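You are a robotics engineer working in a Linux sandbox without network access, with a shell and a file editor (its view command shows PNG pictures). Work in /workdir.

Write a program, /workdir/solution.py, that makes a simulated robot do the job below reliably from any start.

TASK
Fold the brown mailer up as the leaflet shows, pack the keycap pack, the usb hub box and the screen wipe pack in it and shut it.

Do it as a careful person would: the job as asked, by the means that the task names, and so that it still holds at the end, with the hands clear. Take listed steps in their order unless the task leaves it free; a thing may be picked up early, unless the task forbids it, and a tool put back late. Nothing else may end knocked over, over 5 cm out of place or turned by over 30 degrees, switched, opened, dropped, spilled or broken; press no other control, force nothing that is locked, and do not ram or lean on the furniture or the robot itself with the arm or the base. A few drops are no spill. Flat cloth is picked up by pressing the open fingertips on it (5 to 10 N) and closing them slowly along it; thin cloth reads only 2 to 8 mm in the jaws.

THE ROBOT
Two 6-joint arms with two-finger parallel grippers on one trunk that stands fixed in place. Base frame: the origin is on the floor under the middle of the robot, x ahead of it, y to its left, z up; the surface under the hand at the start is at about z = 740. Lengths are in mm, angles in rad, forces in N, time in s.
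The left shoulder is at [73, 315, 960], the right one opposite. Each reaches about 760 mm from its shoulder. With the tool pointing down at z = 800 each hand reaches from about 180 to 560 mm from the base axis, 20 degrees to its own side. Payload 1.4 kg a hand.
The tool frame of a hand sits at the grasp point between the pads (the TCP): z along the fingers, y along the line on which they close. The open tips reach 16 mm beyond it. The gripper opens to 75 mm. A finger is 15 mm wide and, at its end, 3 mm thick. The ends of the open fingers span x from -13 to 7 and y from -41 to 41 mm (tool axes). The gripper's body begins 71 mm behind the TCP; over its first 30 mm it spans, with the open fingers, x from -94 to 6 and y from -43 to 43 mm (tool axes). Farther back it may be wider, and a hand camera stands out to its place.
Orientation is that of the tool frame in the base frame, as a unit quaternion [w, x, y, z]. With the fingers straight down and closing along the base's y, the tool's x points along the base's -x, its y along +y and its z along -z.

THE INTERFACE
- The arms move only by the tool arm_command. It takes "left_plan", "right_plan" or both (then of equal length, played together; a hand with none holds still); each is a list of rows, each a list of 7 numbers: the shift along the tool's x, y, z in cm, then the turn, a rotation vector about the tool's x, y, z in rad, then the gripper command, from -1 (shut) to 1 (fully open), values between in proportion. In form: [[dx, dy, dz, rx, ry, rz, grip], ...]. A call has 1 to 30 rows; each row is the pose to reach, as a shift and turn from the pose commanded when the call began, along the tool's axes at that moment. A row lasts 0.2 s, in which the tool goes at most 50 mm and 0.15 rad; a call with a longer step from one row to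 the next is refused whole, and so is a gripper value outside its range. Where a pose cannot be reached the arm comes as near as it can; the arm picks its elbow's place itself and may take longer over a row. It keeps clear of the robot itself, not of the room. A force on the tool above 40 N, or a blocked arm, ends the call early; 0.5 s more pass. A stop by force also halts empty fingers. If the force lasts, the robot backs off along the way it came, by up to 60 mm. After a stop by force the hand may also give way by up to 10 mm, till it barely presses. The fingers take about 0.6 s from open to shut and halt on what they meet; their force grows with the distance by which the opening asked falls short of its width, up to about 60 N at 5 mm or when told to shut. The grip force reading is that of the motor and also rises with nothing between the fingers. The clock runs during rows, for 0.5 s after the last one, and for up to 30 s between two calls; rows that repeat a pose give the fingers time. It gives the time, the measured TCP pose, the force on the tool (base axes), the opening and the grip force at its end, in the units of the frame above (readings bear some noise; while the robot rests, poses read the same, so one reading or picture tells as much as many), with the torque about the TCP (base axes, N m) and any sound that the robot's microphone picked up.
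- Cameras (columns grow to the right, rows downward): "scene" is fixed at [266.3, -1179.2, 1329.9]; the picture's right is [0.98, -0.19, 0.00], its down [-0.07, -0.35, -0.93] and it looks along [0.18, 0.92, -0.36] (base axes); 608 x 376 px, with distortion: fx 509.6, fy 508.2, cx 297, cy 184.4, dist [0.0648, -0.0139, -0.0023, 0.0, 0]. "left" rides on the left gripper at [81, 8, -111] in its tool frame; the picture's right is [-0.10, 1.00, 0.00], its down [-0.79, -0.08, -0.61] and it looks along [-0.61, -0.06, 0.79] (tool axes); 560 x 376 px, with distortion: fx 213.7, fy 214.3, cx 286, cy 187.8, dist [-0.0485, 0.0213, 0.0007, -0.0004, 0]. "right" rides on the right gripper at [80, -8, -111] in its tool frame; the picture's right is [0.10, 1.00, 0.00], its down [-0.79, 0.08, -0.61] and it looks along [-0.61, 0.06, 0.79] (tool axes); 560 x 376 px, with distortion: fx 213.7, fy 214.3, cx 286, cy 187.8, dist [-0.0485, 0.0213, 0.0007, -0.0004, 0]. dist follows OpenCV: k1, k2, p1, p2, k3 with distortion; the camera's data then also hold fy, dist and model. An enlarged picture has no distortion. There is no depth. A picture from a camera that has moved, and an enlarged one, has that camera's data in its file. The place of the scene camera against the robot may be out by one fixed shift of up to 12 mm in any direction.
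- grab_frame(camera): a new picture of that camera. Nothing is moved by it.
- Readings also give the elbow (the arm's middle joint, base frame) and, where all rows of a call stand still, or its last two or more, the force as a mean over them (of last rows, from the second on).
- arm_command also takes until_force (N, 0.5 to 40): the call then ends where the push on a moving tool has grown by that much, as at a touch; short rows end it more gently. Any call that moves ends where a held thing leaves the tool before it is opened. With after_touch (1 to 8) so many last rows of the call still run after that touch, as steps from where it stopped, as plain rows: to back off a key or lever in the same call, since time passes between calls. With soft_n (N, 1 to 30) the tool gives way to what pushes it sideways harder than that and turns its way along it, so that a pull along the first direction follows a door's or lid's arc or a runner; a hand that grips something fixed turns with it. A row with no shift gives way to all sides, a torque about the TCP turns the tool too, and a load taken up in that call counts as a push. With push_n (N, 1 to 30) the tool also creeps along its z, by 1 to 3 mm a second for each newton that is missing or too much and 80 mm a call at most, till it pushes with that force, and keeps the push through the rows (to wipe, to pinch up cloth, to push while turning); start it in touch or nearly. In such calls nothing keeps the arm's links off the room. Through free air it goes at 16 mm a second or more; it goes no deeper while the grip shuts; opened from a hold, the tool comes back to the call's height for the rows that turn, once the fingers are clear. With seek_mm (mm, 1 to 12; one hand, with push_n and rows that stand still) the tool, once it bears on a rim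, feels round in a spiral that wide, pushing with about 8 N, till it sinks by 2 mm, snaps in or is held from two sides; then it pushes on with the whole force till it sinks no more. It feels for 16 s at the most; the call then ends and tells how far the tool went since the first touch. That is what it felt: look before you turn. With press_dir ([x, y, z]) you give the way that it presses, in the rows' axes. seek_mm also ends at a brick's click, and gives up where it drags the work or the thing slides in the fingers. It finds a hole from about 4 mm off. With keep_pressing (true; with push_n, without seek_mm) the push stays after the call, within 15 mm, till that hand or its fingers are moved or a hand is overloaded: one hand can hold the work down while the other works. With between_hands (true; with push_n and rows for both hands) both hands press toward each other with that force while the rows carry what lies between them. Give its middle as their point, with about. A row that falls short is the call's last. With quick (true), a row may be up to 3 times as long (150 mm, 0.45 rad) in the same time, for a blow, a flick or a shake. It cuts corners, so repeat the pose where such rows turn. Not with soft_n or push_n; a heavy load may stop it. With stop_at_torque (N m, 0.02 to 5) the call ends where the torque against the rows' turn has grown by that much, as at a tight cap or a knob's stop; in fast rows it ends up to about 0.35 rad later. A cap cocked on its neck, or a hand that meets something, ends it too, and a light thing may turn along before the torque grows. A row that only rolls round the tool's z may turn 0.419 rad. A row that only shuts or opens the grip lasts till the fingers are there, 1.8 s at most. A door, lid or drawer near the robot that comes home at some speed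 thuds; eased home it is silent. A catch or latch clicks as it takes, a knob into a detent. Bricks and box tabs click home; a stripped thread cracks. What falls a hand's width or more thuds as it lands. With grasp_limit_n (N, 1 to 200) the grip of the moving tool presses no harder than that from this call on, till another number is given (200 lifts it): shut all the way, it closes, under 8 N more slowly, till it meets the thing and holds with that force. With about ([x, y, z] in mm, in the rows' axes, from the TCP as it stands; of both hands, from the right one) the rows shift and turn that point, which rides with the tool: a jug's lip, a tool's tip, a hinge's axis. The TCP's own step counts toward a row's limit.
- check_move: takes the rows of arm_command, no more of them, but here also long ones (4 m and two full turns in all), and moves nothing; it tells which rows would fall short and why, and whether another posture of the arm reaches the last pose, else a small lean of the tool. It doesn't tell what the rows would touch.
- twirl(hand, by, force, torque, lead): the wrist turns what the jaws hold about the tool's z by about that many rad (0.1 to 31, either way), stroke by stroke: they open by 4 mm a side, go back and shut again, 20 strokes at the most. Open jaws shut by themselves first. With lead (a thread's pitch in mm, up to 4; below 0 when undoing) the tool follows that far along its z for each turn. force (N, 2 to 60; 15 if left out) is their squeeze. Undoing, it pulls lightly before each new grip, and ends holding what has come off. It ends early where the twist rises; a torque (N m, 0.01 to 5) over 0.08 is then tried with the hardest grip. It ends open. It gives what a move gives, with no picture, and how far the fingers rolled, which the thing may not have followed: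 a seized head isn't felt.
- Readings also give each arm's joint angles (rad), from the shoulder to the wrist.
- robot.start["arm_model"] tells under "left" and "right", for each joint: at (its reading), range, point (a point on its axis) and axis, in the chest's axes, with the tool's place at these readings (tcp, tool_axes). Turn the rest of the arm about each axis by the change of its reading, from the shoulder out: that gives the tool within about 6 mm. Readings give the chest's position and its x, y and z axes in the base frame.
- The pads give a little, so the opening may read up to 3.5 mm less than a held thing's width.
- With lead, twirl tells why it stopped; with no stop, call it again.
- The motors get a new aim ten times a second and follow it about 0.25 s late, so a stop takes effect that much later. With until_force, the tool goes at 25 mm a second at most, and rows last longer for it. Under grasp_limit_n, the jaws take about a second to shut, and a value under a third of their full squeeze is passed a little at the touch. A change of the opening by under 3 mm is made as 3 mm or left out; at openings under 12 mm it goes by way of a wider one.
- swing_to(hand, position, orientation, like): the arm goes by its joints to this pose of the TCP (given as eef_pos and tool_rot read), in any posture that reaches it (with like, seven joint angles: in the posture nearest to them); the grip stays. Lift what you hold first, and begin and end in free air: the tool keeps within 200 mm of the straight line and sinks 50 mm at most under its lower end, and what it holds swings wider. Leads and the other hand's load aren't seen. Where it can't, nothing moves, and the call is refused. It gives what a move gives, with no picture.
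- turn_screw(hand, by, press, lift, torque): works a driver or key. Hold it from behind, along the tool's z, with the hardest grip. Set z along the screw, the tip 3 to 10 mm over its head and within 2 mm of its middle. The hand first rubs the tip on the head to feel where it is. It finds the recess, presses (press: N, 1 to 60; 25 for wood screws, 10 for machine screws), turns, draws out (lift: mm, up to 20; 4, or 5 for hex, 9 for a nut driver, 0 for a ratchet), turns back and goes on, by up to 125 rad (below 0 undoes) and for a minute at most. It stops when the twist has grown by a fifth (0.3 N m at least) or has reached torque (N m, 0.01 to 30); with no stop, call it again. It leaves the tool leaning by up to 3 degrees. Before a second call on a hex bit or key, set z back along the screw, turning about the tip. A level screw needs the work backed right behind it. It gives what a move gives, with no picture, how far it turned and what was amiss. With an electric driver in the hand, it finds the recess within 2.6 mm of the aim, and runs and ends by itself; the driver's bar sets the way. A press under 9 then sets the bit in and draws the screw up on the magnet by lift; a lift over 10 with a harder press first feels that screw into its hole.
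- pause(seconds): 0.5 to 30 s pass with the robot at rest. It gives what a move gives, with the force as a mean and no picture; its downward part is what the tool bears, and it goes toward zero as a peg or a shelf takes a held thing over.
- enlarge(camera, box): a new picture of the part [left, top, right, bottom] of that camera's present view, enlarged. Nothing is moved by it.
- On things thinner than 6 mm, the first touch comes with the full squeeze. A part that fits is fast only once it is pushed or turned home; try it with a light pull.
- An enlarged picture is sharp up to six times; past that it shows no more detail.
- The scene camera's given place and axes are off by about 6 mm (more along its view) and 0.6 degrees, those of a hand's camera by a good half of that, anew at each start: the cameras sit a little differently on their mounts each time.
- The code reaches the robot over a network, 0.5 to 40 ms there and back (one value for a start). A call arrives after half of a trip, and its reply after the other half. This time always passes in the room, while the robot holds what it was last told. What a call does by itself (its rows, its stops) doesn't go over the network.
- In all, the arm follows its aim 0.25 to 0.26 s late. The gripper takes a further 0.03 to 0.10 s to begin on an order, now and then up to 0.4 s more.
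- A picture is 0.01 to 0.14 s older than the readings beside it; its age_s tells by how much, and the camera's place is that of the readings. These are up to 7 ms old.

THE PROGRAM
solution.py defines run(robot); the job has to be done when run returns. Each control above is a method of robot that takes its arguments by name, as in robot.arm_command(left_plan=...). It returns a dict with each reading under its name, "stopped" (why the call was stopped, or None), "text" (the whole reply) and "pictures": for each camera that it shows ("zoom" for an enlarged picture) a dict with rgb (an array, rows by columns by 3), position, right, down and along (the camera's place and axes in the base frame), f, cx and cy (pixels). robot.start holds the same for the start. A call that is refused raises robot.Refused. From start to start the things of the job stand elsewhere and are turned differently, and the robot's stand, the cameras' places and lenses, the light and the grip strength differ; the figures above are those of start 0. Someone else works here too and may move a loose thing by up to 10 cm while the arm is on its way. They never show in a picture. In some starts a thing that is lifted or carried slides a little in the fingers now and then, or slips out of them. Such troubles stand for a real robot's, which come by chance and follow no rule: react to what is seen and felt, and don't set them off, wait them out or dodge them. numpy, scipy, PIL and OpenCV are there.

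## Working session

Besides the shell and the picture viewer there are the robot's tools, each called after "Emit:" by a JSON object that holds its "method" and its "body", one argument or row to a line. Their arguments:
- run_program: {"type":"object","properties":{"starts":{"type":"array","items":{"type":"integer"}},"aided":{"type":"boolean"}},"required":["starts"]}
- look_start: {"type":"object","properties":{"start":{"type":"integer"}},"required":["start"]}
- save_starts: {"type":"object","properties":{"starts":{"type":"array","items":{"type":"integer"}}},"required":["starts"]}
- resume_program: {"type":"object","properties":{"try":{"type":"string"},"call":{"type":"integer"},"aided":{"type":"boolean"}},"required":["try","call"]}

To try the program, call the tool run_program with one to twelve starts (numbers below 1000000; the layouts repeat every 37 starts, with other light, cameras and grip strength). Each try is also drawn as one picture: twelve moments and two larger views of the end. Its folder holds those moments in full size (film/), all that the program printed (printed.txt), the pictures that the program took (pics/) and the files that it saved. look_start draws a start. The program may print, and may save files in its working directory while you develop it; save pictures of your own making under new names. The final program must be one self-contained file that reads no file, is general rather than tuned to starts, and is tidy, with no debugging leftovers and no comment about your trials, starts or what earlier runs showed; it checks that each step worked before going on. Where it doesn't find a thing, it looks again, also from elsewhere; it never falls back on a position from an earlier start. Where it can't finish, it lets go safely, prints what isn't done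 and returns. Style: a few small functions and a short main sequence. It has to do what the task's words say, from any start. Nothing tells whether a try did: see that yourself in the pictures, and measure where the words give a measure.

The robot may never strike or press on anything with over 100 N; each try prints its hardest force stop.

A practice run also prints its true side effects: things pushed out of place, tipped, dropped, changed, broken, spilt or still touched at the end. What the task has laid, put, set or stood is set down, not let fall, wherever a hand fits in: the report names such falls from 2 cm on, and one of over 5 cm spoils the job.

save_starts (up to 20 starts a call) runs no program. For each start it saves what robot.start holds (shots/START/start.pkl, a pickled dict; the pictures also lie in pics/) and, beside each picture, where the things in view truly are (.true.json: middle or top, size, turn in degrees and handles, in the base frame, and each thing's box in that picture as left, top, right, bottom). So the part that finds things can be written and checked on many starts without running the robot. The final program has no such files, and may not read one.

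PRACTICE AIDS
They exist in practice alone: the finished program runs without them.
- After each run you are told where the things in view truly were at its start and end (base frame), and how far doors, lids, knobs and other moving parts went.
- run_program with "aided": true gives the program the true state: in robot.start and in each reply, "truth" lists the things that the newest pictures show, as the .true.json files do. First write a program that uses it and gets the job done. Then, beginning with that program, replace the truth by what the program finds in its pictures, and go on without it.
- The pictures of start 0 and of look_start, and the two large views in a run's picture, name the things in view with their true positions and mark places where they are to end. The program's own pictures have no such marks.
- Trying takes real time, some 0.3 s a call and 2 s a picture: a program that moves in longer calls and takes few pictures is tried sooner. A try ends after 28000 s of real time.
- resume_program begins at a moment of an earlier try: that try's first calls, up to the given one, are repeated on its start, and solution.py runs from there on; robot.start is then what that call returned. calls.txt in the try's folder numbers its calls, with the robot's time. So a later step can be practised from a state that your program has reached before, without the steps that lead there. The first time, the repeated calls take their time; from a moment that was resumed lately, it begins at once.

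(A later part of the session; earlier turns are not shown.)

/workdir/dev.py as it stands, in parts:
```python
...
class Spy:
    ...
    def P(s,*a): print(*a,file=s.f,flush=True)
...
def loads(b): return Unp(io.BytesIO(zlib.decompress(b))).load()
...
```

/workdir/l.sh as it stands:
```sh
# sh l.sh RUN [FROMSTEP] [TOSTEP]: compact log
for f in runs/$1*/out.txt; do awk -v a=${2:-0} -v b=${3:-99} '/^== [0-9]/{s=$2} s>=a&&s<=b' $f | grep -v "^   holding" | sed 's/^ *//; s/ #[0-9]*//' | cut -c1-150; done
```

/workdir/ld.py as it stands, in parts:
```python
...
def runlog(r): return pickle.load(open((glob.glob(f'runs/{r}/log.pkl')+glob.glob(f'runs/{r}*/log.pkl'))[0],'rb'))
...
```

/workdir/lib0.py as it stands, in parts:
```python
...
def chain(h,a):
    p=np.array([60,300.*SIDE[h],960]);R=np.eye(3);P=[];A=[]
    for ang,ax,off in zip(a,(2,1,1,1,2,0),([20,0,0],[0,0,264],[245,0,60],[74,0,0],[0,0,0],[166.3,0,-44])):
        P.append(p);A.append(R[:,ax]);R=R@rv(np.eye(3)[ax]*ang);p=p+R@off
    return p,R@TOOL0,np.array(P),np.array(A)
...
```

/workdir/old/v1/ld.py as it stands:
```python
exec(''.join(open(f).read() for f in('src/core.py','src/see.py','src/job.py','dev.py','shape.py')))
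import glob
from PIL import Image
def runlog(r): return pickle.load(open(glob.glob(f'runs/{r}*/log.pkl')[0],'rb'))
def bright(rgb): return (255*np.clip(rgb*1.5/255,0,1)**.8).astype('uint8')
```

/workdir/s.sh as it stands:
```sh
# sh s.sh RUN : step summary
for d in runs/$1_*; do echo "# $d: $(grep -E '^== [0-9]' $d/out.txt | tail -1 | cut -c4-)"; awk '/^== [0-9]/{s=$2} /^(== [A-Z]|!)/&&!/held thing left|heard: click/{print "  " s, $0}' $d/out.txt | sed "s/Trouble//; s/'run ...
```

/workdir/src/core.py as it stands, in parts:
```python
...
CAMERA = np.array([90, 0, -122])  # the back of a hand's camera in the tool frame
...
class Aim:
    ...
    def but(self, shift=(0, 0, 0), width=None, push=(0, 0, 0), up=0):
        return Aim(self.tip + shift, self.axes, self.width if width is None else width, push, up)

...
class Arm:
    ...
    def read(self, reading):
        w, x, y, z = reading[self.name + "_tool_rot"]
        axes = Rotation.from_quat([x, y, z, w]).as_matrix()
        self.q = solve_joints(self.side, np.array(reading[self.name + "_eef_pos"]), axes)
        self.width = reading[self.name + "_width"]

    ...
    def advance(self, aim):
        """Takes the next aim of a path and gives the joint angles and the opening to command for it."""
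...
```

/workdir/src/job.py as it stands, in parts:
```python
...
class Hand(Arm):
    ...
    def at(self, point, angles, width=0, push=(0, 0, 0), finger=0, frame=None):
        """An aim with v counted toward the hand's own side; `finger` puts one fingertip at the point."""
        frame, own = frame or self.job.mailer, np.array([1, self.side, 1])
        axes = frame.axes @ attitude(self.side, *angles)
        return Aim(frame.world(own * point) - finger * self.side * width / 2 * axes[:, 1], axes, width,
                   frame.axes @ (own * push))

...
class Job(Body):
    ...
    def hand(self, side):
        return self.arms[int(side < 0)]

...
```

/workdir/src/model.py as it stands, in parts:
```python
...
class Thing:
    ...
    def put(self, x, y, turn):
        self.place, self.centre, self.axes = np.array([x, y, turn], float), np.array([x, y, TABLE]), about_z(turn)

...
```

Emit:
{"method": "run_program", "body": {
  "starts": [38,39,43,52,63,72],
  "aided": true
}}

```text
start 38: the program ran to its end; ended at 389 s after 256 calls; force stops 0; side effects: none; picture: runs/084_start38/film.png
truly, at the start (base frame, mm): brown mailer middle [352.0, 75.0, 741.0], turned -113.0 degrees; keycap pack middle [330.0, 350.0, 749.0], turned 110.0 degrees; brown mailer inside top [356.0, 73.0, 743.0], turned -113.0 degrees; usb hub box middle [564.0, 232.0, 749.0], turned -51.0 degrees; screen wipe pack middle [311.0, -206.0, 748.0], turned -58.0 degrees; brown mailer right outer wall middle [304.0, -40.0, 741.0], turned to -0.0 degrees (shut 90.0, open 0.0); brown mailer right front ear middle [228.0, 2.0, 741.0], turned to -0.0 degrees (shut 90.0, open 0.0); brown mailer right wall top middle [290.0, -73.0, 741.0], turned to 0.0 degrees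 (shut 90.0, open 0.0); brown mailer right inner wall middle [277.0, -104.0, 741.0], turned to 0.0 degrees (shut 90.0, open 0.0); brown mailer right back ear middle [388.0, -65.0, 741.0], turned to 0.0 degrees (shut 90.0, open 0.0); brown mailer front wall middle [272.0, 109.0, 741.0], turned to 0.0 degrees (shut 90.0, open 0.0); brown mailer back wall middle [434.0, 40.0, 741.0], turned to -0.0 degrees (shut 90.0, open 0.0); brown mailer left front ear middle [317.0, 214.0, 741.0], turned to -0.0 degrees (shut 90.0, open 0.0); brown mailer left wall top middle [415.0, 222.0, 741.0], turned to 0.0 degrees (shut 90.0, open 0.0); brown mailer left outer wall middle [401.0, 190.0, 741.0], turned to -0.0 degrees (shut 90.0, open 0.0); brown mailer left inner wall middle [428.0, 254.0, 741.0], turned to 0.0 degrees (shut 90.0, open 0.0)
truly, at the end (base frame, mm): brown mailer middle [319.0, -29.0, 742.0], turned -86.0 degrees; keycap pack middle [334.0, 399.0, 749.0], turned 138.0 degrees; brown mailer inside top [323.0, -29.0, 743.0], turned -86.0 degrees; usb hub box middle [538.0, 341.0, 749.0], turned -5.0 degrees; screen wipe pack middle [359.0, -363.0, 748.0], turned -1.0 degrees; brown mailer front wall middle [232.0, -34.0, 741.0], turned to -0.2 degrees (shut 90.0, open 0.0); brown mailer left inner wall middle [307.0, 165.0, 742.0], turned to -0.0 degrees (shut 90.0, open 0.0); brown mailer left wall top middle [309.0, 131.0, 742.0], turned to 0.1 degrees (shut 90.0, open 0.0); brown mailer left outer wall middle [311.0, 96.0, 742.0], turned to 0.0 degrees (shut 90.0, open 0.0); brown mailer left back ear middle [395.0, 91.0, 756.0], turned to 0.0 degrees (shut 90.0, open 0.0); brown mailer back wall middle [403.0, -23.0, 757.0], turned to 29.0 degrees (shut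 90.0, open 0.0); brown mailer left front ear middle [226.0, 80.0, 741.0], turned to 0.0 degrees (shut 90.0, open 0.0); brown mailer right front ear middle [240.0, -149.0, 742.0], turned to 0.1 degrees (shut 90.0, open 0.0); brown mailer left lid wing middle [473.0, 87.0, 798.0], turned to 1.1 degrees (shut 90.0, open 0.0); brown mailer right outer wall middle [327.0, -154.0, 742.0], turned to -0.0 degrees (shut 90.0, open 0.0); brown mailer lid middle [479.0, -18.0, 798.0], turned to -1.1 degrees (shut 90.0, open 0.0)
truly, parts that move: brown mailer right outer wall turns from 90 (shut) to 0 (open) degrees: -0 at the start, -0 to -0 on the way, -0 at the end; brown mailer right front ear turns from 90 (shut) to 0 (open) degrees: -0 at the start, -0 to 0.1 on the way, 0.1 at the end; brown mailer right wall top turns from 90 (shut) to 0 (open) degrees: 0 at the start, 0 to 0.1 on the way, 0.1 at the end; brown mailer right inner wall turns from 90 (shut) to 0 (open) degrees: 0 at the start, 0 to 0 on the way, -0 at the end; brown mailer right back ear turns from 90 (shut) to 0 (open) degrees: 0 at the start, 0 to 0 on the way, 0 at the end; brown mailer front wall turns from 90 (shut) to 0 (open) degrees: 0 at the start, -0.3 to 0.1 on the way, -0.2 at the end; brown mailer back wall turns from 90 (shut) to 0 (open) degrees: -0 at the start, -0 to 67.5 on the way, 29 at the end; brown mailer left front ear turns from 90 (shut) to 0 (open) degrees: -0 at the start, -0 to -0 on the way, 0 at the end

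start 39: the program ran to its end; ended at 971 s after 501 calls; force stops 1, the hardest at 40 N; side effects: none; picture: runs/084_start39/film.png
truly, at the start (base frame, mm): brown mailer middle [394.0, -67.0, 741.0], turned -90.0 degrees; keycap pack middle [548.0, 165.0, 749.0], turned 105.0 degrees; brown mailer inside top [398.0, -67.0, 743.0], turned -90.0 degrees; usb hub box middle [361.0, 228.0, 749.0], turned -171.0 degrees; screen wipe pack middle [433.0, -435.0, 748.0], turned 17.0 degrees; brown mailer left front ear middle [308.0, 48.0, 741.0], turned to -0.0 degrees (shut 90.0, open 0.0); brown mailer left wall top middle [395.0, 92.0, 741.0], turned to 0.0 degrees (shut 90.0, open 0.0); brown mailer left outer wall middle [395.0, 58.0, 741.0], turned to -0.0 degrees (shut 90.0, open 0.0); brown mailer left inner wall middle [395.0, 127.0, 741.0], turned to 0.0 degrees (shut 90.0, open 0.0); brown mailer front wall middle [306.0, -67.0, 741.0], turned to 0.0 degrees (shut 90.0, open 0.0); brown mailer left back ear middle [481.0, 47.0, 741.0], turned to 0.0 degrees (shut 90.0, open 0.0); brown mailer right front ear middle [307.0, -182.0, 741.0], turned to -0.0 degrees (shut 90.0, open 0.0); brown mailer right outer wall middle [393.0, -192.0, 741.0], turned to -0.0 degrees (shut 90.0, open 0.0); brown mailer right wall top middle [393.0, -227.0, 741.0], turned to 0.0 degrees (shut 90.0, open 0.0); brown mailer back wall middle [482.0, -68.0, 741.0], turned to -0.0 degrees (shut 90.0, open 0.0); brown mailer right inner wall middle [393.0, -261.0, 741.0], turned to 0.0 degrees (shut 90.0, open 0.0)
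truly, at the end (base frame, mm): brown mailer middle [400.0, -6.0, 741.0], turned -87.0 degrees; keycap pack middle [539.0, 255.0, 749.0], turned 168.0 degrees; brown mailer inside top [404.0, -6.0, 743.0], turned -87.0 degrees; usb hub box middle [296.0, 309.0, 749.0], turned 126.0 degrees; screen wipe pack middle [433.0, -435.0, 748.0], turned 17.0 degrees; brown mailer right lid wing middle [486.0, -107.0, 857.0], turned to -0.3 degrees (shut 90.0, open 0.0); brown mailer right front ear middle [368.0, -101.0, 776.0], turned to 84.1 degrees (shut 90.0, open 0.0); brown mailer right inner wall middle [408.0, -155.0, 787.0], turned to 79.5 degrees (shut 90.0, open 0.0); brown mailer left front ear middle [358.0, 84.0, 776.0], turned to 85.1 degrees (shut 90.0, open 0.0); brown mailer left lid wing middle [475.0, 103.0, 857.0], turned to 0.7 degrees (shut 90.0, open 0.0); brown mailer front wall middle [338.0, -10.0, 772.0], turned to 79.3 degrees (shut 90.0, open 0.0); brown mailer right back ear middle [443.0, -97.0, 776.0], turned to 84.2 degrees (shut 90.0, open 0.0); brown mailer lid middle [481.0, -2.0, 857.0], turned to -0.5 degrees (shut 90.0, open 0.0); brown mailer tuck flap middle [498.0, -1.0, 938.0], turned to -0.1 degrees (shut 90.0, open 0.0); brown mailer right wall top middle [408.0, -164.0, 757.0], turned to 20.2 degrees (shut 90.0, open 0.0); brown mailer right outer wall middle [407.0, -131.0, 748.0], turned to 12.0 degrees (shut 90.0, open 0.0)
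truly, parts that move: brown mailer left front ear turns from 90 (shut) to 0 (open) degrees: -0 at the start, -14.8 to 143.5 on the way, 85.1 at the end; brown mailer left wall top turns from 90 (shut) to 0 (open) degrees: 0 at the start, 0 to 0.1 on the way, 0.1 at the end; brown mailer left outer wall turns from 90 (shut) to 0 (open) degrees: -0 at the start, -0 to 3.2 on the way, 0.4 at the end; brown mailer left inner wall turns from 90 (shut) to 0 (open) degrees: 0 at the start, 0 to 0 on the way, -0 at the end; brown mailer front wall turns from 90 (shut) to 0 (open) degrees: 0 at the start, 0 to 142.1 on the way, 79.3 at the end; brown mailer left back ear turns from 90 (shut) to 0 (open) degrees: 0 at the start, -19.6 to 145.5 on the way, 86.3 at the end; brown mailer right front ear turns from 90 (shut) to 0 (open) degrees: -0 at the start, -14.8 to 141.6 on the way, 84.1 at the end; brown mailer right outer wall turns from 90 (shut) to 0 (open) degrees: -0 at the start, -0.1 to 90.4 on the way, 12 at the end

start 43: the program ran to its end; ended at 1176 s after 583 calls; force stops 0; side effects: none; picture: runs/084_start43/film.png
truly, at the start (base frame, mm): brown mailer middle [407.0, 160.0, 741.0], turned -91.0 degrees; keycap pack middle [463.0, 480.0, 749.0], turned 34.0 degrees; brown mailer inside top [411.0, 160.0, 743.0], turned -91.0 degrees; usb hub box middle [563.0, 423.0, 749.0], turned -76.0 degrees; screen wipe pack middle [529.0, -239.0, 748.0], turned -3.0 degrees; brown mailer right front ear middle [318.0, 47.0, 741.0], turned to -0.0 degrees (shut 90.0, open 0.0); brown mailer left front ear middle [322.0, 277.0, 741.0], turned to -0.0 degrees (shut 90.0, open 0.0); brown mailer right wall top middle [404.0, 0.0,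 741.0], turned to 0.0 degrees (shut 90.0, open 0.0); brown mailer right outer wall middle [404.0, 35.0, 741.0], turned to -0.0 degrees (shut 90.0, open 0.0); brown mailer left outer wall middle [409.0, 285.0, 741.0], turned to -0.0 degrees (shut 90.0, open 0.0); brown mailer left wall top middle [410.0, 320.0, 741.0], turned to 0.0 degrees (shut 90.0, open 0.0); brown mailer front wall middle [319.0, 162.0, 741.0], turned to 0.0 degrees (shut 90.0, open 0.0); brown mailer right inner wall middle [403.0, -34.0, 741.0], turned to 0.0 degrees (shut 90.0, open 0.0); brown mailer left inner wall middle [411.0, 354.0, 741.0], turned to 0.0 degrees (shut 90.0, open 0.0); brown mailer right back ear middle [491.0, 43.0, 741.0], turned to 0.0 degrees (shut 90.0, open 0.0); brown mailer left back ear middle [496.0, 273.0, 741.0], turned to 0.0 degrees (shut 90.0, open 0.0)
truly, at the end (base frame, mm): brown mailer middle [381.0, -5.0, 741.0], turned -95.0 degrees; keycap pack middle [463.0, 480.0, 749.0], turned 34.0 degrees; brown mailer inside top [385.0, -5.0, 743.0], turned -95.0 degrees; usb hub box middle [458.0, 397.0, 749.0], turned -76.0 degrees; screen wipe pack middle [529.0, -239.0, 748.0], turned -3.0 degrees; brown mailer right lid wing middle [440.0, -117.0, 859.0], turned to -0.7 degrees (shut 90.0, open 0.0); brown mailer right front ear middle [338.0, -93.0, 774.0], turned to 86.2 degrees (shut 90.0, open 0.0); brown mailer right inner wall middle [367.0, -153.0, 788.0], turned to 70.5 degrees (shut 90.0, open 0.0); brown mailer tuck flap middle [459.0, -13.0, 941.0], turned to -0.2 degrees (shut 90.0, open 0.0); brown mailer left lid wing middle [460.0, 93.0, 859.0], turned to -0.1 degrees (shut 90.0, open 0.0); brown mailer left front ear middle [355.0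, 90.0, 774.0], turned to 84.8 degrees (shut 90.0, open 0.0); brown mailer lid middle [450.0, -12.0, 859.0], turned to -0.3 degrees (shut 90.0, open 0.0); brown mailer front wall middle [322.0, 1.0, 773.0], turned to 84.4 degrees (shut 90.0, open 0.0); brown mailer right back ear middle [407.0, -98.0, 774.0], turned to 88.8 degrees (shut 90.0, open 0.0); brown mailer left back ear middle [424.0, 82.0, 774.0], turned to 87.2 degrees (shut 90.0, open 0.0); brown mailer right wall top middle [366.0, -162.0, 757.0], turned to 29.6 degrees (shut 90.0, open 0.0)
truly, parts that move: brown mailer right front ear turns from 90 (shut) to 0 (open) degrees: -0 at the start, -13.1 to 144.9 on the way, 86.2 at the end; brown mailer left front ear turns from 90 (shut) to 0 (open) degrees: -0 at the start, -13.1 to 142.7 on the way, 84.8 at the end; brown mailer right wall top turns from 90 (shut) to 0 (open) degrees: 0 at the start, -0.4 to 63.4 on the way, 29.6 at the end; brown mailer right outer wall turns from 90 (shut) to 0 (open) degrees: -0 at the start, -0 to 90.4 on the way, 12.3 at the end; brown mailer left outer wall turns from 90 (shut) to 0 (open) degrees: -0 at the start, -0 to 6.8 on the way, 0.6 at the end; brown mailer left wall top turns from 90 (shut) to 0 (open) degrees: 0 at the start, 0 to 0.4 on the way, 0.3 at the end; brown mailer front wall turns from 90 (shut) to 0 (open) degrees: 0 at the start, 0 to 141.2 on the way, 84.4 at the end; brown mailer right inner wall turns from 90 (shut) to 0 (open) degrees: 0 at the start, 0 to 128.9 on the way, 70.5 at the end

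start 52: the program ran to its end; ended at 1209 s after 683 calls; force stops 0; side effects: none; picture: runs/084_start52/film.png
truly, at the start (base frame, mm): brown mailer middle [367.0, 189.0, 741.0], turned -102.0 degrees; keycap pack middle [327.0, 544.0, 749.0], turned -23.0 degrees; brown mailer inside top [371.0, 188.0, 743.0], turned -102.0 degrees; usb hub box middle [267.0, 378.0, 749.0], turned -6.0 degrees; screen wipe pack middle [357.0, -328.0, 748.0], turned 71.0 degrees; brown mailer right front ear middle [259.0, 94.0, 741.0], turned to -0.0 degrees (shut 90.0, open 0.0); brown mailer right wall top middle [335.0, 33.0, 741.0], turned to 0.0 degrees (shut 90.0, open 0.0); brown mailer right outer wall middle [342.0, 67.0, 741.0], turned to -0.0 degrees (shut 90.0, open 0.0); brown mailer right inner wall middle [328.0, -1.0, 741.0], turned to 0.0 degrees (shut 90.0, open 0.0); brown mailer front wall middle [281.0, 207.0, 741.0], turned to 0.0 degrees (shut 90.0, open 0.0); brown mailer left front ear middle [305.0, 319.0, 741.0], turned to -0.0 degrees (shut 90.0, open 0.0); brown mailer right back ear middle [429.0, 59.0, 741.0], turned to 0.0 degrees (shut 90.0, open 0.0); brown mailer back wall middle [453.0, 172.0, 741.0], turned to -0.0 degrees (shut 90.0, open 0.0); brown mailer left outer wall middle [392.0, 312.0, 741.0], turned to -0.0 degrees (shut 90.0, open 0.0); brown mailer left wall top middle [399.0, 346.0, 741.0], turned to 0.0 degrees (shut 90.0, open 0.0); brown mailer left inner wall middle [406.0, 379.0, 741.0], turned to 0.0 degrees (shut 90.0, open 0.0)
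truly, at the end (base frame, mm): brown mailer middle [390.0, 208.0, 741.0], turned -82.0 degrees; keycap pack middle [382.0, 262.0, 752.0], turned 14.0 degrees; usb hub box middle [389.0, 199.0, 752.0], turned 16.0 degrees; brown mailer tuck flap middle [408.0, 210.0, 904.0], turned to 104.3 degrees (shut 90.0, open 0.0); brown mailer lid middle [440.0, 215.0, 859.0], turned to 5.7 degrees (shut 90.0, open 0.0); brown mailer right lid wing middle [428.0, 132.0, 857.0], turned to 94.0 degrees (shut 90.0, open 0.0); brown mailer left lid wing middle [407.0, 303.0, 857.0], turned to 63.6 degrees (shut 90.0, open 0.0); brown mailer right wall top middle [402.0, 119.0, 805.0], turned to 89.4 degrees (shut 90.0, open 0.0); brown mailer left wall top middle [378.0, 297.0, 804.0], turned to 93.5 degrees (shut 90.0, open 0.0); brown mailer back wall middle [446.0, 215.0, 773.0], turned to 90.3 degrees (shut 90.0, open 0.0); brown mailer right inner wall middle [401.0, 122.0, 774.0], turned to 90.0 degrees (shut 90.0, open 0.0); brown mailer front wall middle [334.0, 200.0, 773.0], turned to 89.5 degrees (shut 90.0, open 0.0); brown mailer right outer wall middle [402.0, 115.0, 773.0], turned to 89.6 degrees (shut 90.0, open 0.0); brown mailer right front ear middle [370.0, 114.0, 772.0], turned to 89.5 degrees (shut 90.0, open 0.0); brown mailer left inner wall middle [378.0, 294.0, 773.0], turned to 85.8 degrees (shut 90.0, open 0.0); brown mailer left back ear middle [409.0, 301.0, 772.0], turned to 89.5 degrees (shut 90.0, open 0.0)
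truly, parts that move: brown mailer right front ear turns from 90 (shut) to 0 (open) degrees: -0 at the start, -9.6 to 148.1 on the way, 89.5 at the end; brown mailer right wall top turns from 90 (shut) to 0 (open) degrees: 0 at the start, -0.4 to 90.7 on the way, 89.4 at the end; brown mailer right outer wall turns from 90 (shut) to 0 (open) degrees: -0 at the start, -0.1 to 90.4 on the way, 89.6 at the end; brown mailer right inner wall turns from 90 (shut) to 0 (open) degrees: 0 at the start, 0 to 104.9 on the way, 90 at the end; brown mailer front wall turns from 90 (shut) to 0 (open) degrees: 0 at the start, 0 to 139.5 on the way, 89.5 at the end; brown mailer left front ear turns from 90 (shut) to 0 (open) degrees: -0 at the start, -9.6 to 143.1 on the way, 89.5 at the end; brown mailer right back ear turns from 90 (shut) to 0 (open) degrees: 0 at the start, -14.2 to 145.6 on the way, 89.5 at the end; brown mailer back wall turns from 90 (shut) to 0 (open) degrees: -0 at the start, -0 to 93 on the way, 90.3 at the end

start 63: the program ran to its end; ended at 1043 s after 579 calls; force stops 0; side effects: none; picture: runs/084_start63/film.png
truly, at the start (base frame, mm): brown mailer middle [299.0, 115.0, 741.0], turned -92.0 degrees; keycap pack middle [310.0, 457.0, 749.0], turned 155.0 degrees; brown mailer inside top [303.0, 115.0, 743.0], turned -92.0 degrees; usb hub box middle [478.0, 419.0, 749.0], turned 125.0 degrees; screen wipe pack middle [400.0, -356.0, 748.0], turned 120.0 degrees; brown mailer right outer wall middle [293.0, -10.0, 741.0], turned to -0.0 degrees (shut 90.0, open 0.0); brown mailer left inner wall middle [307.0, 309.0, 741.0], turned to 0.0 degrees (shut 90.0, open 0.0); brown mailer right front ear middle [207.0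, 4.0, 741.0], turned to -0.0 degrees (shut 90.0, open 0.0); brown mailer right wall top middle [292.0, -45.0, 741.0], turned to 0.0 degrees (shut 90.0, open 0.0); brown mailer left wall top middle [305.0, 275.0, 741.0], turned to 0.0 degrees (shut 90.0, open 0.0); brown mailer front wall middle [211.0, 119.0, 741.0], turned to 0.0 degrees (shut 90.0, open 0.0); brown mailer right inner wall middle [290.0, -79.0, 741.0], turned to 0.0 degrees (shut 90.0, open 0.0); brown mailer right back ear middle [380.0, -4.0, 741.0], turned to 0.0 degrees (shut 90.0, open 0.0); brown mailer left outer wall middle [304.0, 240.0, 741.0], turned to -0.0 degrees (shut 90.0, open 0.0); brown mailer left back ear middle [390.0, 226.0, 741.0], turned to 0.0 degrees (shut 90.0, open 0.0); brown mailer back wall middle [387.0, 111.0, 741.0], turned to -0.0 degrees (shut 90.0, open 0.0)
truly, at the end (base frame, mm): brown mailer middle [399.0, 5.0, 741.0], turned -88.0 degrees; brown mailer right wall top middle [402.0, -85.0, 805.0], turned to 89.7 degrees (shut 90.0, open 0.0); brown mailer left wall top middle [396.0, 95.0, 805.0], turned to 89.7 degrees (shut 90.0, open 0.0); brown mailer right outer wall middle [402.0, -89.0, 773.0], turned to 89.6 degrees (shut 90.0, open 0.0); brown mailer left outer wall middle [395.0, 98.0, 773.0], turned to 89.6 degrees (shut 90.0, open 0.0); brown mailer right inner wall middle [402.0, -81.0, 774.0], turned to 89.6 degrees (shut 90.0, open 0.0); brown mailer left inner wall middle [396.0, 91.0, 774.0], turned to 89.6 degrees (shut 90.0, open 0.0); brown mailer lid middle [399.0, 5.0, 802.0], turned to 91.5 degrees (shut 90.0, open 0.0); brown mailer front wall middle [342.0, 3.0, 773.0], turned to 89.5 degrees (shut 90.0, open 0.0); leaflet middle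 [711.0, -206.0, 873.0], turned -108.0 degrees
truly, parts that move: brown mailer right outer wall turns from 90 (shut) to 0 (open) degrees: -0 at the start, -0 to 90.4 on the way, 89.6 at the end; brown mailer left inner wall turns from 90 (shut) to 0 (open) degrees: 0 at the start, 0 to 110.7 on the way, 89.6 at the end; brown mailer right front ear turns from 90 (shut) to 0 (open) degrees: -0 at the start, -14.8 to 142.3 on the way, 89.5 at the end; brown mailer right wall top turns from 90 (shut) to 0 (open) degrees: 0 at the start, -0.3 to 90.9 on the way, 89.7 at the end; brown mailer left wall top turns from 90 (shut) to 0 (open) degrees: 0 at the start, 0 to 90.9 on the way, 89.7 at the end; brown mailer front wall turns from 90 (shut) to 0 (open) degrees: 0 at the start, 0 to 142 on the way, 89.5 at the end; brown mailer right inner wall turns from 90 (shut) to 0 (open) degrees: 0 at the start, 0 to 110.1 on the way, 89.6 at the end; brown mailer right back ear turns from 90 (shut) to 0 (open) degrees: 0 at the start, -19.3 to 144.8 on the way, 89.5 at the end

start 72: the program ran to its end; ended at 1030 s after 561 calls; force stops 0; side effects: none; picture: runs/084_start72/film.png
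truly, at the start (base frame, mm): brown mailer middle [470.0, -18.0, 741.0], turned -83.0 degrees; keycap pack middle [504.0, 336.0, 749.0], turned -79.0 degrees; brown mailer inside top [474.0, -18.0, 743.0], turned -83.0 degrees; usb hub box middle [655.0, 256.0, 749.0], turned 149.0 degrees; screen wipe pack middle [420.0, -410.0, 748.0], turned 85.0 degrees; brown mailer right front ear middle [398.0, -143.0, 741.0], turned to -0.0 degrees (shut 90.0, open 0.0); brown mailer front wall middle [383.0, -29.0, 741.0], turned to 0.0 degrees (shut 90.0, open 0.0); brown mailer right outer wall middle [485.0, -142.0, 741.0], turned to -0.0 degrees (shut 90.0, open 0.0); brown mailer left front ear middle [370.0, 86.0, 741.0], turned to -0.0 degrees (shut 90.0, open 0.0); brown mailer right wall top middle [489.0, -177.0, 741.0], turned to 0.0 degrees (shut 90.0, open 0.0); brown mailer left inner wall middle [447.0, 175.0, 741.0], turned to 0.0 degrees (shut 90.0, open 0.0); brown mailer right inner wall middle [493.0, -211.0, 741.0], turned to 0.0 degrees (shut 90.0, open 0.0); brown mailer left wall top middle [451.0, 141.0, 741.0], turned to 0.0 degrees (shut 90.0, open 0.0); brown mailer left outer wall middle [455.0, 106.0, 741.0], turned to -0.0 degrees (shut 90.0, open 0.0); brown mailer right back ear middle [570.0, -122.0, 741.0], turned to 0.0 degrees (shut 90.0, open 0.0); brown mailer back wall middle [557.0, -8.0, 741.0], turned to -0.0 degrees (shut 90.0, open 0.0)
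truly, at the end (base frame, mm): brown mailer middle [387.0, 0.0, 741.0], turned -86.0 degrees; brown mailer right wall top middle [392.0, -90.0, 805.0], turned to 89.3 degrees (shut 90.0, open 0.0); brown mailer left wall top middle [381.0, 90.0, 805.0], turned to 90.3 degrees (shut 90.0, open 0.0); brown mailer right outer wall middle [393.0, -93.0, 773.0], turned to 89.6 degrees (shut 90.0, open 0.0); brown mailer left outer wall middle [381.0, 93.0, 773.0], turned to 89.6 degrees (shut 90.0, open 0.0); brown mailer right inner wall middle [392.0, -86.0, 774.0], turned to 90.1 degrees (shut 90.0, open 0.0); brown mailer left inner wall middle [381.0, 86.0, 773.0], turned to 89.0 degrees (shut 90.0, open 0.0); brown mailer lid middle [387.0, 0.0, 802.0], turned to 91.5 degrees (shut 90.0, open 0.0); brown mailer front wall middle [330.0, -4.0, 773.0], turned to 89.5 degrees (shut 90.0, open 0.0); leaflet middle [797.0, -354.0, 873.0], turned -89.0 degrees
truly, parts that move: brown mailer right front ear turns from 90 (shut) to 0 (open) degrees: -0 at the start, -12 to 141.6 on the way, 89.5 at the end; brown mailer front wall turns from 90 (shut) to 0 (open) degrees: 0 at the start, 0 to 140.7 on the way, 89.5 at the end; brown mailer right outer wall turns from 90 (shut) to 0 (open) degrees: -0 at the start, -0.1 to 90.4 on the way, 89.6 at the end; brown mailer left front ear turns from 90 (shut) to 0 (open) degrees: -0 at the start, -12 to 145 on the way, 89.5 at the end; brown mailer right wall top turns from 90 (shut) to 0 (open) degrees: 0 at the start, -0.3 to 90.2 on the way, 89.3 at the end; brown mailer left inner wall turns from 90 (shut) to 0 (open) degrees: 0 at the start, 0 to 101.7 on the way, 89 at the end; brown mailer right inner wall turns from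 90 (shut) to 0 (open) degrees: 0 at the start, 0 to 102.9 on the way, 90.1 at the end; brown mailer left wall top turns from 90 (shut) to 0 (open) degrees: 0 at the start, 0 to 90.7 on the way, 90.3 at the end
```

```bash
cd /workdir; sh s.sh 084
```

```text
# runs/084_start38: 5 stand the front wall up call 136 t=223
 1   5 ! 156 right hand out of reach, : row 2 (row 2: the arm would meet the robots body; short by 19.0 mm and 0.07 rad)
 1   5 RETRY (a move fell short) [stand_front:1060, __enter__:141, holding:697]
 1   5 ! 158 right hand out of reach, : row 1 (row 1: the arm would meet the robots body; short by 120.0 mm and 0.384 rad)
 1   5 ! 187 right hand out of reach, : row 2 (row 2: the arm would meet the robots body; short by 26.0 mm and 0.087 rad)
 1   5 RETRY (a move fell short) [stand_front:1060, __enter__:141, holding:697]
 1   5 ! 189 right hand out of reach, : row 1 (row 1: the arm would meet the robots body; short by 118.0 mm and 0.384 rad)
 1   5 ! 218 right hand out of reach, : row 2 (row 2: the arm would meet the robots body; short by 30.0 mm and 0.105 rad)
 1   5 RETRY (a move fell short) [stand_front:1060, __enter__:141, holding:697]
 1   5 ! 220 right hand out of reach, : row 1 (row 1: the arm would meet the robots body; short by 118.0 mm and 0.384 rad)
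 1   5 ! 249 right hand out of reach, : row 2 (row 2: the arm would meet the robots body; short by 4.0 mm and 0.017 rad)
 1   5 RETRY (a move fell short) [stand_front:1060, __enter__:141, holding:697]
 1   5 ! 251 right hand out of reach, : row 1 (row 1: the arm would meet the robots body; short by 102.0 mm and 0.332 rad)
 1   5 FAIL (a move fell short) [stand_front:1060, __enter__:141, holding:697, go:645, fine:1467, go:264, play:303]
# runs/084_start39: 9 roll the side walls in call 309 t=586
 1   4 RETRY (the lid did not come off the table) [raise_back:1011]
 1   9 ! STOPPED 358 stopped in row 18 (right hand): the force on the tool passed its limit at 40 N (the readings are from after th
 1   9 RETRY (stopped in row 18 (right hand): the force on the tool passed its limit at 40 N (the readings are from after the stop); the commanded pose is now the measured o
 1   9 RETRY (the right hand is held back) [fold_side:1199, roll_side:1162, check_free:655]
 2   9 RETRY (the tabs did not click) [fold_side:1201, latch_side:1180]
 1   9 FAIL (the tabs did not click) [fold_side:1201, latch_side:1180]
# runs/084_start43: 9 roll the side walls in call 338 t=653
 1   4 RETRY (the lid did not come off the table) [raise_back:1011]
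 4   9 RETRY (the tabs did not click) [fold_side:1201, latch_side:1180]
 1   9 FAIL (the tabs did not click) [fold_side:1201, latch_side:1180]
# runs/084_start52: 15 shut the lid call 577 t=1045
 1   15 RETRY (the tuck crease stays at 48 degrees) [shut:1307, fold_flaps:1251, fold_tuck:1220, overfold:936]
 1   15 RETRY (the mailer does not look as expected) [shut:1316, look:743, fit_mailer:561]
 2   15 RETRY (the mailer does not look as expected) [look:743, fit_mailer:561]
 1   15 FAIL (the mailer does not look as expected) [look:743, fit_mailer:561]
# runs/084_start63: 15 shut the lid call 545 t=983
 1   15 END call 579 t=1043
# runs/084_start72: 15 shut the lid call 527 t=970
 1   15 END call 561 t=1030
```

```bash
cd /workdir; for s in 39 43; do echo "# $s"; sh l.sh 084_start$s 9 9 | grep -vE "^(tip_side|wait|rest|let_go)" | awk '/RETRY/{n++} n<1' | tail -n +4 | head -19 | cut -c1-140; done
```

```text
# 39
lean_lid L[-59 53 43]e[0 2 0]w3 R[86 -156 86]e[1 -1 -2]w40 M[1 -2 0]
lean_lid R[85 -83 88]e[0 1 0]w40
lean_lid R[83 -83 88]e[-1 1 0]w2
lean_lid L[-59 54 43]e[0 2 0]w3 R[75 -83 90]e[8 1 0]w2 B=80 Lid=-10
lean_lid L[-60 53 43]e[-1 2 0]w3 R[54 -159 92]e[-7 1 -1]w30 M[0 -3 0] B=86
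look r [389 -1 -1] a=0.97 err[-3.3 2. 0.2] F=88(88) B=84(86) Lid=2(-0) lfe=76(85)
look r [386 -4 0] a=0.96 err[-1.4 1. -0.1] F=89(91) B=83(83) Lid=0(-0) lfe=76(85) ro=17(0)
raise_side L[-57 55 41]e[-4 0 -2]w3 R[-8 -235 62]e[-3 1 -1]w0 M[1 -1 0] F=91 ro=16
raise_side R[-4 -216 21]e[1 -2 -1]w0 ro=15
raise_side R[-3 -181 81]e[2 1 3]w0 B=84 F=90 rfe=86 ri=7 ro=38 rt=8
roll_side R[0 -117 83]e[-2 -5 -2]w75 B=83 F=91 rbe=90 rfe=90 ri=11 ro=90 rt=14
! STOPPED 350 stopped in row 24 (right hand): the held thing left the tool; the commanded pose is now the measured one
roll_side L[-55 58 41]e[-2 2 -2]w3f23 R[15 -86 21]e[4 2 5]w15 M[2 -1 0] B=84 ri=102 rt=71
! STOPPED 352 stopped in row 9 (right hand): the held thing left the tool; the commanded pose is now the measured one
! STOPPED 353 stopped in row 2 (right hand): the held thing left the tool; the commanded pose is now the measured one
press L[-57 55 41]e[-4 0 -2]w3f24 R[15 -89 13]e[-1 1 -2]w10.3f22 lo=0.2 ri=109.3 ro=89.9 rt=69.4
press L[-58 55 41]e[-4 -1 -2]w3 R[13 -89 21]e[-3 1 -1]w9.7 M[1 -1 0] ri=111.0 ro=90.0 rt=68.9
press L[-57 55 41]e[-4 -1 -2]w3 R[14 -90 20]e[-2 0 5]w8.4f29 M[2 -1 0] ri=112.5 ro=90.1 rt=67.5
press R[17 -90 27]e[1 0 5]w8.4
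# 43
lean_lid L[-65 56 41]e[1 2 -2]w2 R[85 -156 87]e[1 -1 -1]w40 M[4 -2 1] F=88
lean_lid R[83 -84 87]e[-1 0 -1]w40
lean_lid R[85 -83 89]e[1 1 0]w2 M[4 -2 1]/1 F=89 Lid=7
lean_lid R[75 -85 89]e[9 -1 -1]w2 M[3 -2 1] B=82 Lid=-14
lean_lid L[-66 56 41]e[0 2 -2]w2 R[53 -161 94]e[-8 -1 1]w30 M[2 -3 0] B=85 F=88 lo=1
look r [403 -2 -1] a=0.97 err[-3.8 1.8 -0.5] F=88(88) B=83(85) Lid=4(-0)
look r [401 -11 -1] a=0.97 err[-2.5 -0.3 -0.9] F=90(90) B=78(79) Lid=2(-0) ro=5(0)
fold_ear L[-66 58 42]e[-3 -5 -1]w2 R[104 -149 43]e[0 0 -2]w0 M[2 0 1] F=91 ro=3
fold_ear R[39 -56 34]e[0 1 1]w0 B=72 rbe=147
fold_ear L[-65 57 42]e[-3 -5 -1]w2 R[6 -141 104]e[3 1 4]w0 rbe=89 rfe=74
fold_ear R[-105 -148 46]e[0 1 1]w0
fold_ear R[-31 -63 32]e[1 0 -1]w0 rfe=145
fold_ear R[-2 -138 104]e[1 4 4]w0 rfe=86
look r [407 -7 -1] a=0.98 err[-4.7 0.5 -0.6] F=89(87) B=70(72) Lid=3(-0) rbe=85(88) ro=19(3)
raise_side L[-66 56 43]e[2 -2 0]w2 R[-9 -233 64]e[-4 1 -3]w0 M[5 -1 1] ro=17
raise_side R[-4 -217 24]e[1 -4 -2]w0 ro=16
raise_side L[-65 56 43]e[2 -2 0]w2 R[-2 -178 83]e[3 4 5]w0 M[5 -1 1]/1 B=73 F=88 ri=6 ro=42 rt=7
roll_side R[0 -117 81]e[-2 -4 -4]w74 M[5 -1 1] B=72 F=86 rbe=91 rfe=90 ri=12 ro=90 rt=16
roll_side L[-65 57 43]e[3 -1 0]w2 R[17 -84 33]e[6 4 17]w25 M[6 1 1] rbe=90 ri=116 rt=39
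```

```bash
cd /workdir && awk '/^== 5/,/RETRY/' runs/084_start38/out.txt | cut -c1-130 | tail -14; grep sites runs/084_start38/out.txt;  awk '/^== 5/,/RETRY/' runs/080_start25/out.txt | cut -c1-130 | tail -7; sh l.sh 084_start52 11 15 | grep -E "^(look|==)" | cut -c1-140 | head -34
```

```text
== 5 stand the front wall up call 136 t=223
 look 0 #141 [361 73 -4] a=0.97 err[-0.5 -1.4 -0. ] B=32(33) Lid=3(1)
   slide #144 L[-23 125 13]e[-3 0 -1]w0 R[-21 -129 11]e[-1 -4 -3]w0 M[0 1 0]
   slide #145 L[-17 41 5]e[3 2 -1]w0 R[-3 -211 7]e[-4 -1 1]w0 M[5 -73 3] B=31
   slide #146 L[-12 40 49]e[7 1 3]w0 R[8 -206 49]e[7 4 3]w0
 look 0 #151 [366 3 -2] a=0.99 err[-0.9 1.7 -0.4] B=29(31) Lid=2(1)
   holding #154 L[-35 147 201]e[-1 1 1]w0 R[-71 -14 13]e[0 1 -1]w0 M[1 -2 0] B=30
   holding #155 R[-71 -13 8]e[0 2 2]w0
! 156 right hand out of reach, approached as far as the arm can: row 2 (row 2: the arm would meet the robot's body; short by 19.0 
   holding #156 R[-79 -16 4]e[-8 -1 -2]w0f20
== RETRY Trouble('a move fell short') ['stand_front:1060', '__enter__:141', 'holding:697']
 sites [360 75 0] [390 0 0] edge 260.0
   slide #145 L[1 124 50]e[4 -4 4]w0 R[15 -112 50]e[-1 8 4]w0
 look 0 #150 [353 -1 -3] a=0.98 err[ 0.3 -0.4 0.2] B=33(33) Lid=1(1)
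   holding #153 L[-28 150 200]e[-2 1 0]w0 R[-72 -15 13]e[-1 0 -1]w0 M[0 0 0]
   holding #154 R[-71 -14 8]e[0 1 2]w0
! 155 right hand out of reach, approached as far as the arm can: row 2 (row 2: the arm would meet the robot's body; short by 23.0 
   holding #155 R[-78 -17 3]e[-7 -2 -3]w0f17
== RETRY Trouble('a move fell short') ['stand_front:1052', '__enter__:141', 'holding:692']
== 11 fold the lid's flaps call 380 t=748
look r [389 5 1] a=0.97 err[ 3.2 -0.4 -0.1] F=90(91) B=89(89) Lid=0(-0) lfe=90(90) lbe=90(90) lo=90(90) lt=90(89) li=90(90)
look l [390 4 1] a=0.95 err[ 2.3 -0.5 0.5] Lid=1(-0)
look l [392 1 0] a=0.97 err[ 3.1 -1.9 0.1] B=89(89) Lid=-14(-15) T=61(63)
look r [392 2 0] a=0.97 err[ 3.5 -1.2 0.2] Lid=-14(-15) T=63(63)
look l [392 -2 1] a=0.96 err[ 3.1 -2.7 0.3] B=89(89) Lid=-14(-15) T=61(63)
look l [392 -1 0] a=0.97 err[ 2.9 -0.4 -0.1] Lid=-12(-14) T=60(59) lw=88(90)
look l [392 0 1] a=0.97 err[3. 0.6 0.7] F=90(90) B=89(90) Lid=-12(-14) T=58(59)
look r [391 -3 0] a=0.97 err[ 3.6 -1.3 0.5] Lid=-12(-14) T=59(59)
look r [389 -1 0] a=0.97 err[0.7 1. 0.6] B=89(90) Lid=-18(-14) T=51(59) rw=88(94)
== 12 pack the screen wipe pack call 461 t=875
look 0 [392 -2 0] a=0.98 err[ 2.9 -0.4 0.5] B=89(90) Lid=-14(-14) T=40(38)
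look 0 [392 -2 1] a=0.98 err[ 3.4 -0.5 0.7] F=90(89) B=90(90) Lid=-14(-14) T=39(38)
== 13 pack the usb hub box call 499 t=930
look 0 [392 -3 0] a=0.98 err[ 3.5 -0.7 0.6] F=90(89) B=90(90) Lid=-14(-14) T=38(38)
look 0 [392 -3 0] a=0.98 err[ 3.7 -1.3 0.3] Lid=-14(-14) T=39(38)
== 14 pack the keycap pack call 537 t=987
look 0 [392 -3 0] a=0.98 err[ 3.6 -1.2 0.3] F=90(89) Lid=-15(-14)
look 0 [393 -3 0] a=0.98 err[ 4.4 -0.7 0.5] B=90(90) Lid=-14(-14) T=39(38)
== 15 shut the lid call 577 t=1045
look 0 [393 -3 0] a=0.98 err[ 4.4 -0.7 0.5]
look r [393 -4 0] a=0.96 err[ 3.9 -2. 0.4] Lid=-14(-14) T=39(38)
look l [391 1 0] a=0.96 err[2.6 0.5 0.3] B=91(90) Lid=-15(-13) T=39(38)
look l [401 -2 -2] a=0.95 err[ 2.4 -1.4 0.1] Lid=-15(-12) T=55(56) lw=88(79)
look l [423 -8 -4] a=0.94 err[ 1.3 -2.7 0. ] B=91(90) Lid=-12(-15) T=48(55) lw=88(63)
== RETRY Trouble('the tuck crease stays at 48 degrees') ['shut:1307', 'fold_flaps:1251', 'fold_tuck:1220', 'overfold:936']
look 0 [424 -6 -3] a=0.98 err[ 3.4 -1. 0.6] Lid=-16(-14) T=58(55) lw=88(63)
look 0 [424 -6 -3] a=0.98 err[ 3.4 -0.9 0.7] T=58(55) lw=88(63)
look l [424 -5 -3] a=0.96 err[3. 0.1 0.6] T=57(55) lw=88(63)
look 0 [424 -5 -3] a=0.31 err[ 65.5 -141.5 -4.6] Lid=90(1) T=90(172) lw=88(64)
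== RETRY Trouble('the mailer does not look as expected') ['shut:1316', 'look:743', 'fit_mailer:561']
look 0 [424 -5 -3] a=0.60 err[ 51.1 -172.4 -10.3] Lid=90(6) T=90(104) lw=88(64)
== RETRY Trouble('the mailer does not look as expected') ['look:743', 'fit_mailer:561']
look 0 [424 -5 -3] a=0.61 err[ 51.1 -172.4 -10.3] Lid=90(6) T=90(104) lw=88(64)
```

```bash
cd /workdir && sh l.sh 084_start43 8 9 | awk '/^== 9/{f=1} f||/^look r/' | grep -E "^(look|tip_side|wait|rest)" | head -13 | cut -c1-130; for s in 52 63 72; do echo "# $s"; sh l.sh 084_start$s 9 10 | grep -E "^(press|! [0-9]+ heard|look.*o=[0-9]*\(-?0\))" | sed -E 's/ M\[[^]]*\](\/[0-9])?//; s/ [LR]\[-[56][^]]*\]e\[[^]]*\]w[0-9f]*//; s/a=.*\] F/F/' | cut -c1-90; sh l.sh 084_start$s 11 12 | grep -oE " T=[0-9()]*" | tr -d '\n'; echo; done
```

```text
look r [404 -2 -1] a=0.98 err[-2.4 -0.6 -1.3] F=88(88) B=70(70) Lid=9(8) rbe=-6(-8)
look r [404 -1 -1] a=0.97 err[-2.8 0.8 -0.7] F=87(88) B=69(68) Lid=8(8) rfe=85(86) rbe=86(89)
look l [398 0 -1] a=0.96 err[-8.2 1. -0.7] F=85(84) B=67(68) Lid=7(8)
look r [405 -1 0] a=0.97 err[-3.5 1.9 -1. ] F=88(89) B=69(70) Lid=9(8)
wait R[72 -86 91]e[6 -2 0]w2 M[3 -3 0]/1 F=90 Lid=-15
look r [403 -2 -1] a=0.97 err[-3.8 1.8 -0.5] F=88(88) B=83(85) Lid=4(-0)
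rest L[-64 56 41]e[0 2 -2]w2 R[-21 -296 179]e[-1 1 -1]w0 M[4 -2 0] Lid=0
tip_sideways L[-64 -31 135]e[1 -7 -2]w2 R[-21 -298 179]e[-1 0 -1]w0 M[8 -56 3]/31 B=79 F=89 lo=0
wait M[9 -55 3]/31
tip_sideways L[-69 56 49]e[-4 6 -4]w2 M[-1 -5 2]/6 F=90 lo=5 rbe=88
tip_sideways L[-66 52 48]e[-2 -2 5]w3f10 R[-22 -298 179]e[-2 0 -1]w0 M[1 -7 2]/4 lo=4
tip_sideways L[-67 49 42]e[-3 -5 -1]w3f24 M[0 -8 1] lo=1
look r [401 -11 -1] a=0.97 err[-2.5 -0.3 -0.9] F=90(90) B=78(79) Lid=2(-0) ro=5(0)
# 52
look r [389 -4 0] F=90(90) B=81(82) Lid=2(-0) ro=19(0)
press R[17 -93 12]e[1 -3 -3]w9.3f20 lo=0.4 rbe=90 ri=104.9 ro=89.8 rt=75.3
press R[13 -91 16]e[-3 -2 -6]w9.7 F=91 ri=104.7 rt=75.5
! 336 heard: click, click
press R[16 -93 12]e[0 -3 -3]w9.9f21 F=90 ri=99.8 ro=89.7 rt=80.3
press R[15 -92 21]e[-1 -2 -1]w10.0 B=88 F=91 ri=100.3 rt=79.9
press R[17 -91 11]e[1 -3 -4]w16f18 ri=91.2 ro=90.1 rt=89.2
press R[16 -90 24]e[0 -2 2]w16 ri=89.8 ro=89.6 rt=89.5
look l [390 2 1] F=89(90) B=88(88) Lid=-2(-0) lo=14(0)
! 375 heard: click, click
press L[16 95 14]e[0 5 -1]w9.4f23 B=89 li=92.0 lo=89.6 lt=88.4 ri=89.9 ro=89.6 rt=89.5
press L[13 95 15]e[-3 5 -7]w9.6 li=90.9 lo=89.7 lt=89.6
press L[19 93 14]e[3 4 -1]w16f22 li=90.1 lo=90.4 lt=90.2
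press L[18 92 25]e[2 4 3]w16 li=90.3 lo=89.6 lt=89.1
 T=109 T=110 T=63 T=61(63) T=63(63) T=61(63) T=59 T=60(59) T=58(59) T=59(59) T=51(59) T=40(38) T=38 T=39(38)
# 63
look r [391 -1 0] F=90(90) B=84(83) Lid=-1(-0) ro=17(0)
! 304 heard: click, click
press R[16 -93 14]e[0 -3 -1]w9.5f22 B=88 F=90 lo=0.4 ri=98.9 ro=89.8 rt=81.5
press R[16 -92 18]e[0 -2 -4]w9.5 F=91 ri=98.3 rt=82.1
press R[17 -92 13]e[1 -4 -2]w15f20 F=90 ri=89.3 ro=89.6 rt=90.9
press R[18 -90 24]e[2 -2 2]w15 ri=89.4 ro=89.5 rt=89.9
look l [389 -2 0] F=90(91) B=88(88) Lid=-1(-0) lo=16(0)
! 342 heard: click, click
press L[8 95 12]e[-8 5 -3]w9.5f26 B=89 li=93.0 lo=89.7 lt=87.4 ri=89.4 ro=89.6 rt=89.9
press L[10 95 14]e[-6 5 -8]w9.5 li=90.3 lt=90.1
press L[17 92 13]e[1 3 -2]w15f21 li=89.5 lt=90.9
press L[18 94 23]e[2 5 1]w15 lo=89.6 lt=90.4
 T=110 T=64 T=65(64) T=64(64) T=64(64) T=63(64) T=63(64) T=63(64) T=45 T=58(45) T=52(51) T=51(51)
# 72
look r [386 -2 0] F=90(90) B=83(82) Lid=-0(-0) ro=17(0)
press R[13 -91 12]e[-3 -1 -3]w9.9f21 lo=0.4 rbe=90 ri=100.9 ro=90.0 rt=78.8
! 285 heard: click, click
press R[14 -89 20]e[-2 1 -2]w10.1 B=88 ri=100.7 ro=89.7 rt=79.6
press R[16 -89 12]e[0 -1 -3]w16f19 ri=90.2 ro=89.6 rt=90.2
press R[14 -90 20]e[-2 -2 -2]w16 ri=89.9 rt=89.5
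look l [395 1 0] a=0.96 err[ 2. -1.7 0.4] B=89(88) Lid=0(-0) lo=20(0)
! 321 heard: click, click
press L[15 94 12]e[-1 4 -3]w9.5f21 B=89 li=94.3 lo=89.6 lt=86.1 ri=89.9 ro=89.6 rt=89.4
press L[16 93 19]e[0 3 -3]w9.7 B=90 F=91 li=93.8 lt=86.5
press L[17 92 12]e[1 4 -3]w16f20 B=89 F=90 li=88.8 lt=90.7
press L[19 91 24]e[3 2 2]w16 lt=90.6
 T=110 T=64 T=65(64) T=64(64) T=63 T=64(63) T=62(63) T=57(63) T=55(53) T=55(53)
```

```bash
cd /workdir && cat > t22.py <<'E'
exec(open('ld.py').read())
for r,X in(('084_start38',366),('080_start25',353),('084_start39',None),('084_start63',None),('080_start3',None),('080_start13',None)):
    d=runlog(r);b=loads(d['marks']['5']['state'])
    ls=[loads(l['state']) for l in d['log'] if l['n']>d['marks']['5']['n'] and l['state']][:8]
    k=next((i for i,x in enumerate(ls) if x.holder),0);b.mailer.put(*ls[k-1].mailer.place);h=b.hand(-1)
    a=h.at((-71,15,6),(90,28,-12),0,(0,0,-22));h.advance(a.but((0,0,8)));h.advance(a.but());q,_=h.advance(a);p,R,P,_=chain(-1,q)
    print(r,b.mailer.place,'tip',p+16*R[:,2],'cam',p+R@CAMERA,'wrist',P[4],np.degrees(q))
E
python3 t22.py
```

```text
084_start38 [365.   0.   0.] tip [195.9 -90.6 697.8] cam [ 198.1 -209.8  811.5] wrist [194.9 -89.5 885.3] [ 57.3  28.1  54.4  -3.7   7.1 -33.3]
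080_start25 [365.   0.   0.] tip [208.9 -85.6 696.6] cam [ 204.8 -202.   813.2] wrist [206.9 -79.9 884. ] [ 56.3  30.   50.6  -1.    5.7 -31.9]
084_start39 [360.4  -0.2  -0.7] tip [ 232.2 -101.5  691.2] cam [ 239.5 -215.8  809.7] wrist [234.9 -92.7 878.5] [ 49.8  32.3  48.    2.3   8.1 -42.2]
084_start63 [365.   0.   0.] tip [232.5 -94.3 689.1] cam [ 241.6 -212.5  803.6] wrist [244.3 -91.6 876.3] [ 48.5  33.6  46.1   3.2  11.2 -41.3]
080_start3 [365.   0.   0.] tip [232.5 -91.5 690.9] cam [ 238.5 -210.8  804.4] wrist [240.2 -90.6 878.3] [ 49.3  32.8  47.    1.6  10.5 -40.3]
080_start13 [365.   0.   0.] tip [225.8 -86.1 692.2] cam [ 226.3 -203.   808.3] wrist [224.6 -81.3 879.7] [ 53.   32.   48.1  -0.    7.  -37. ]
```

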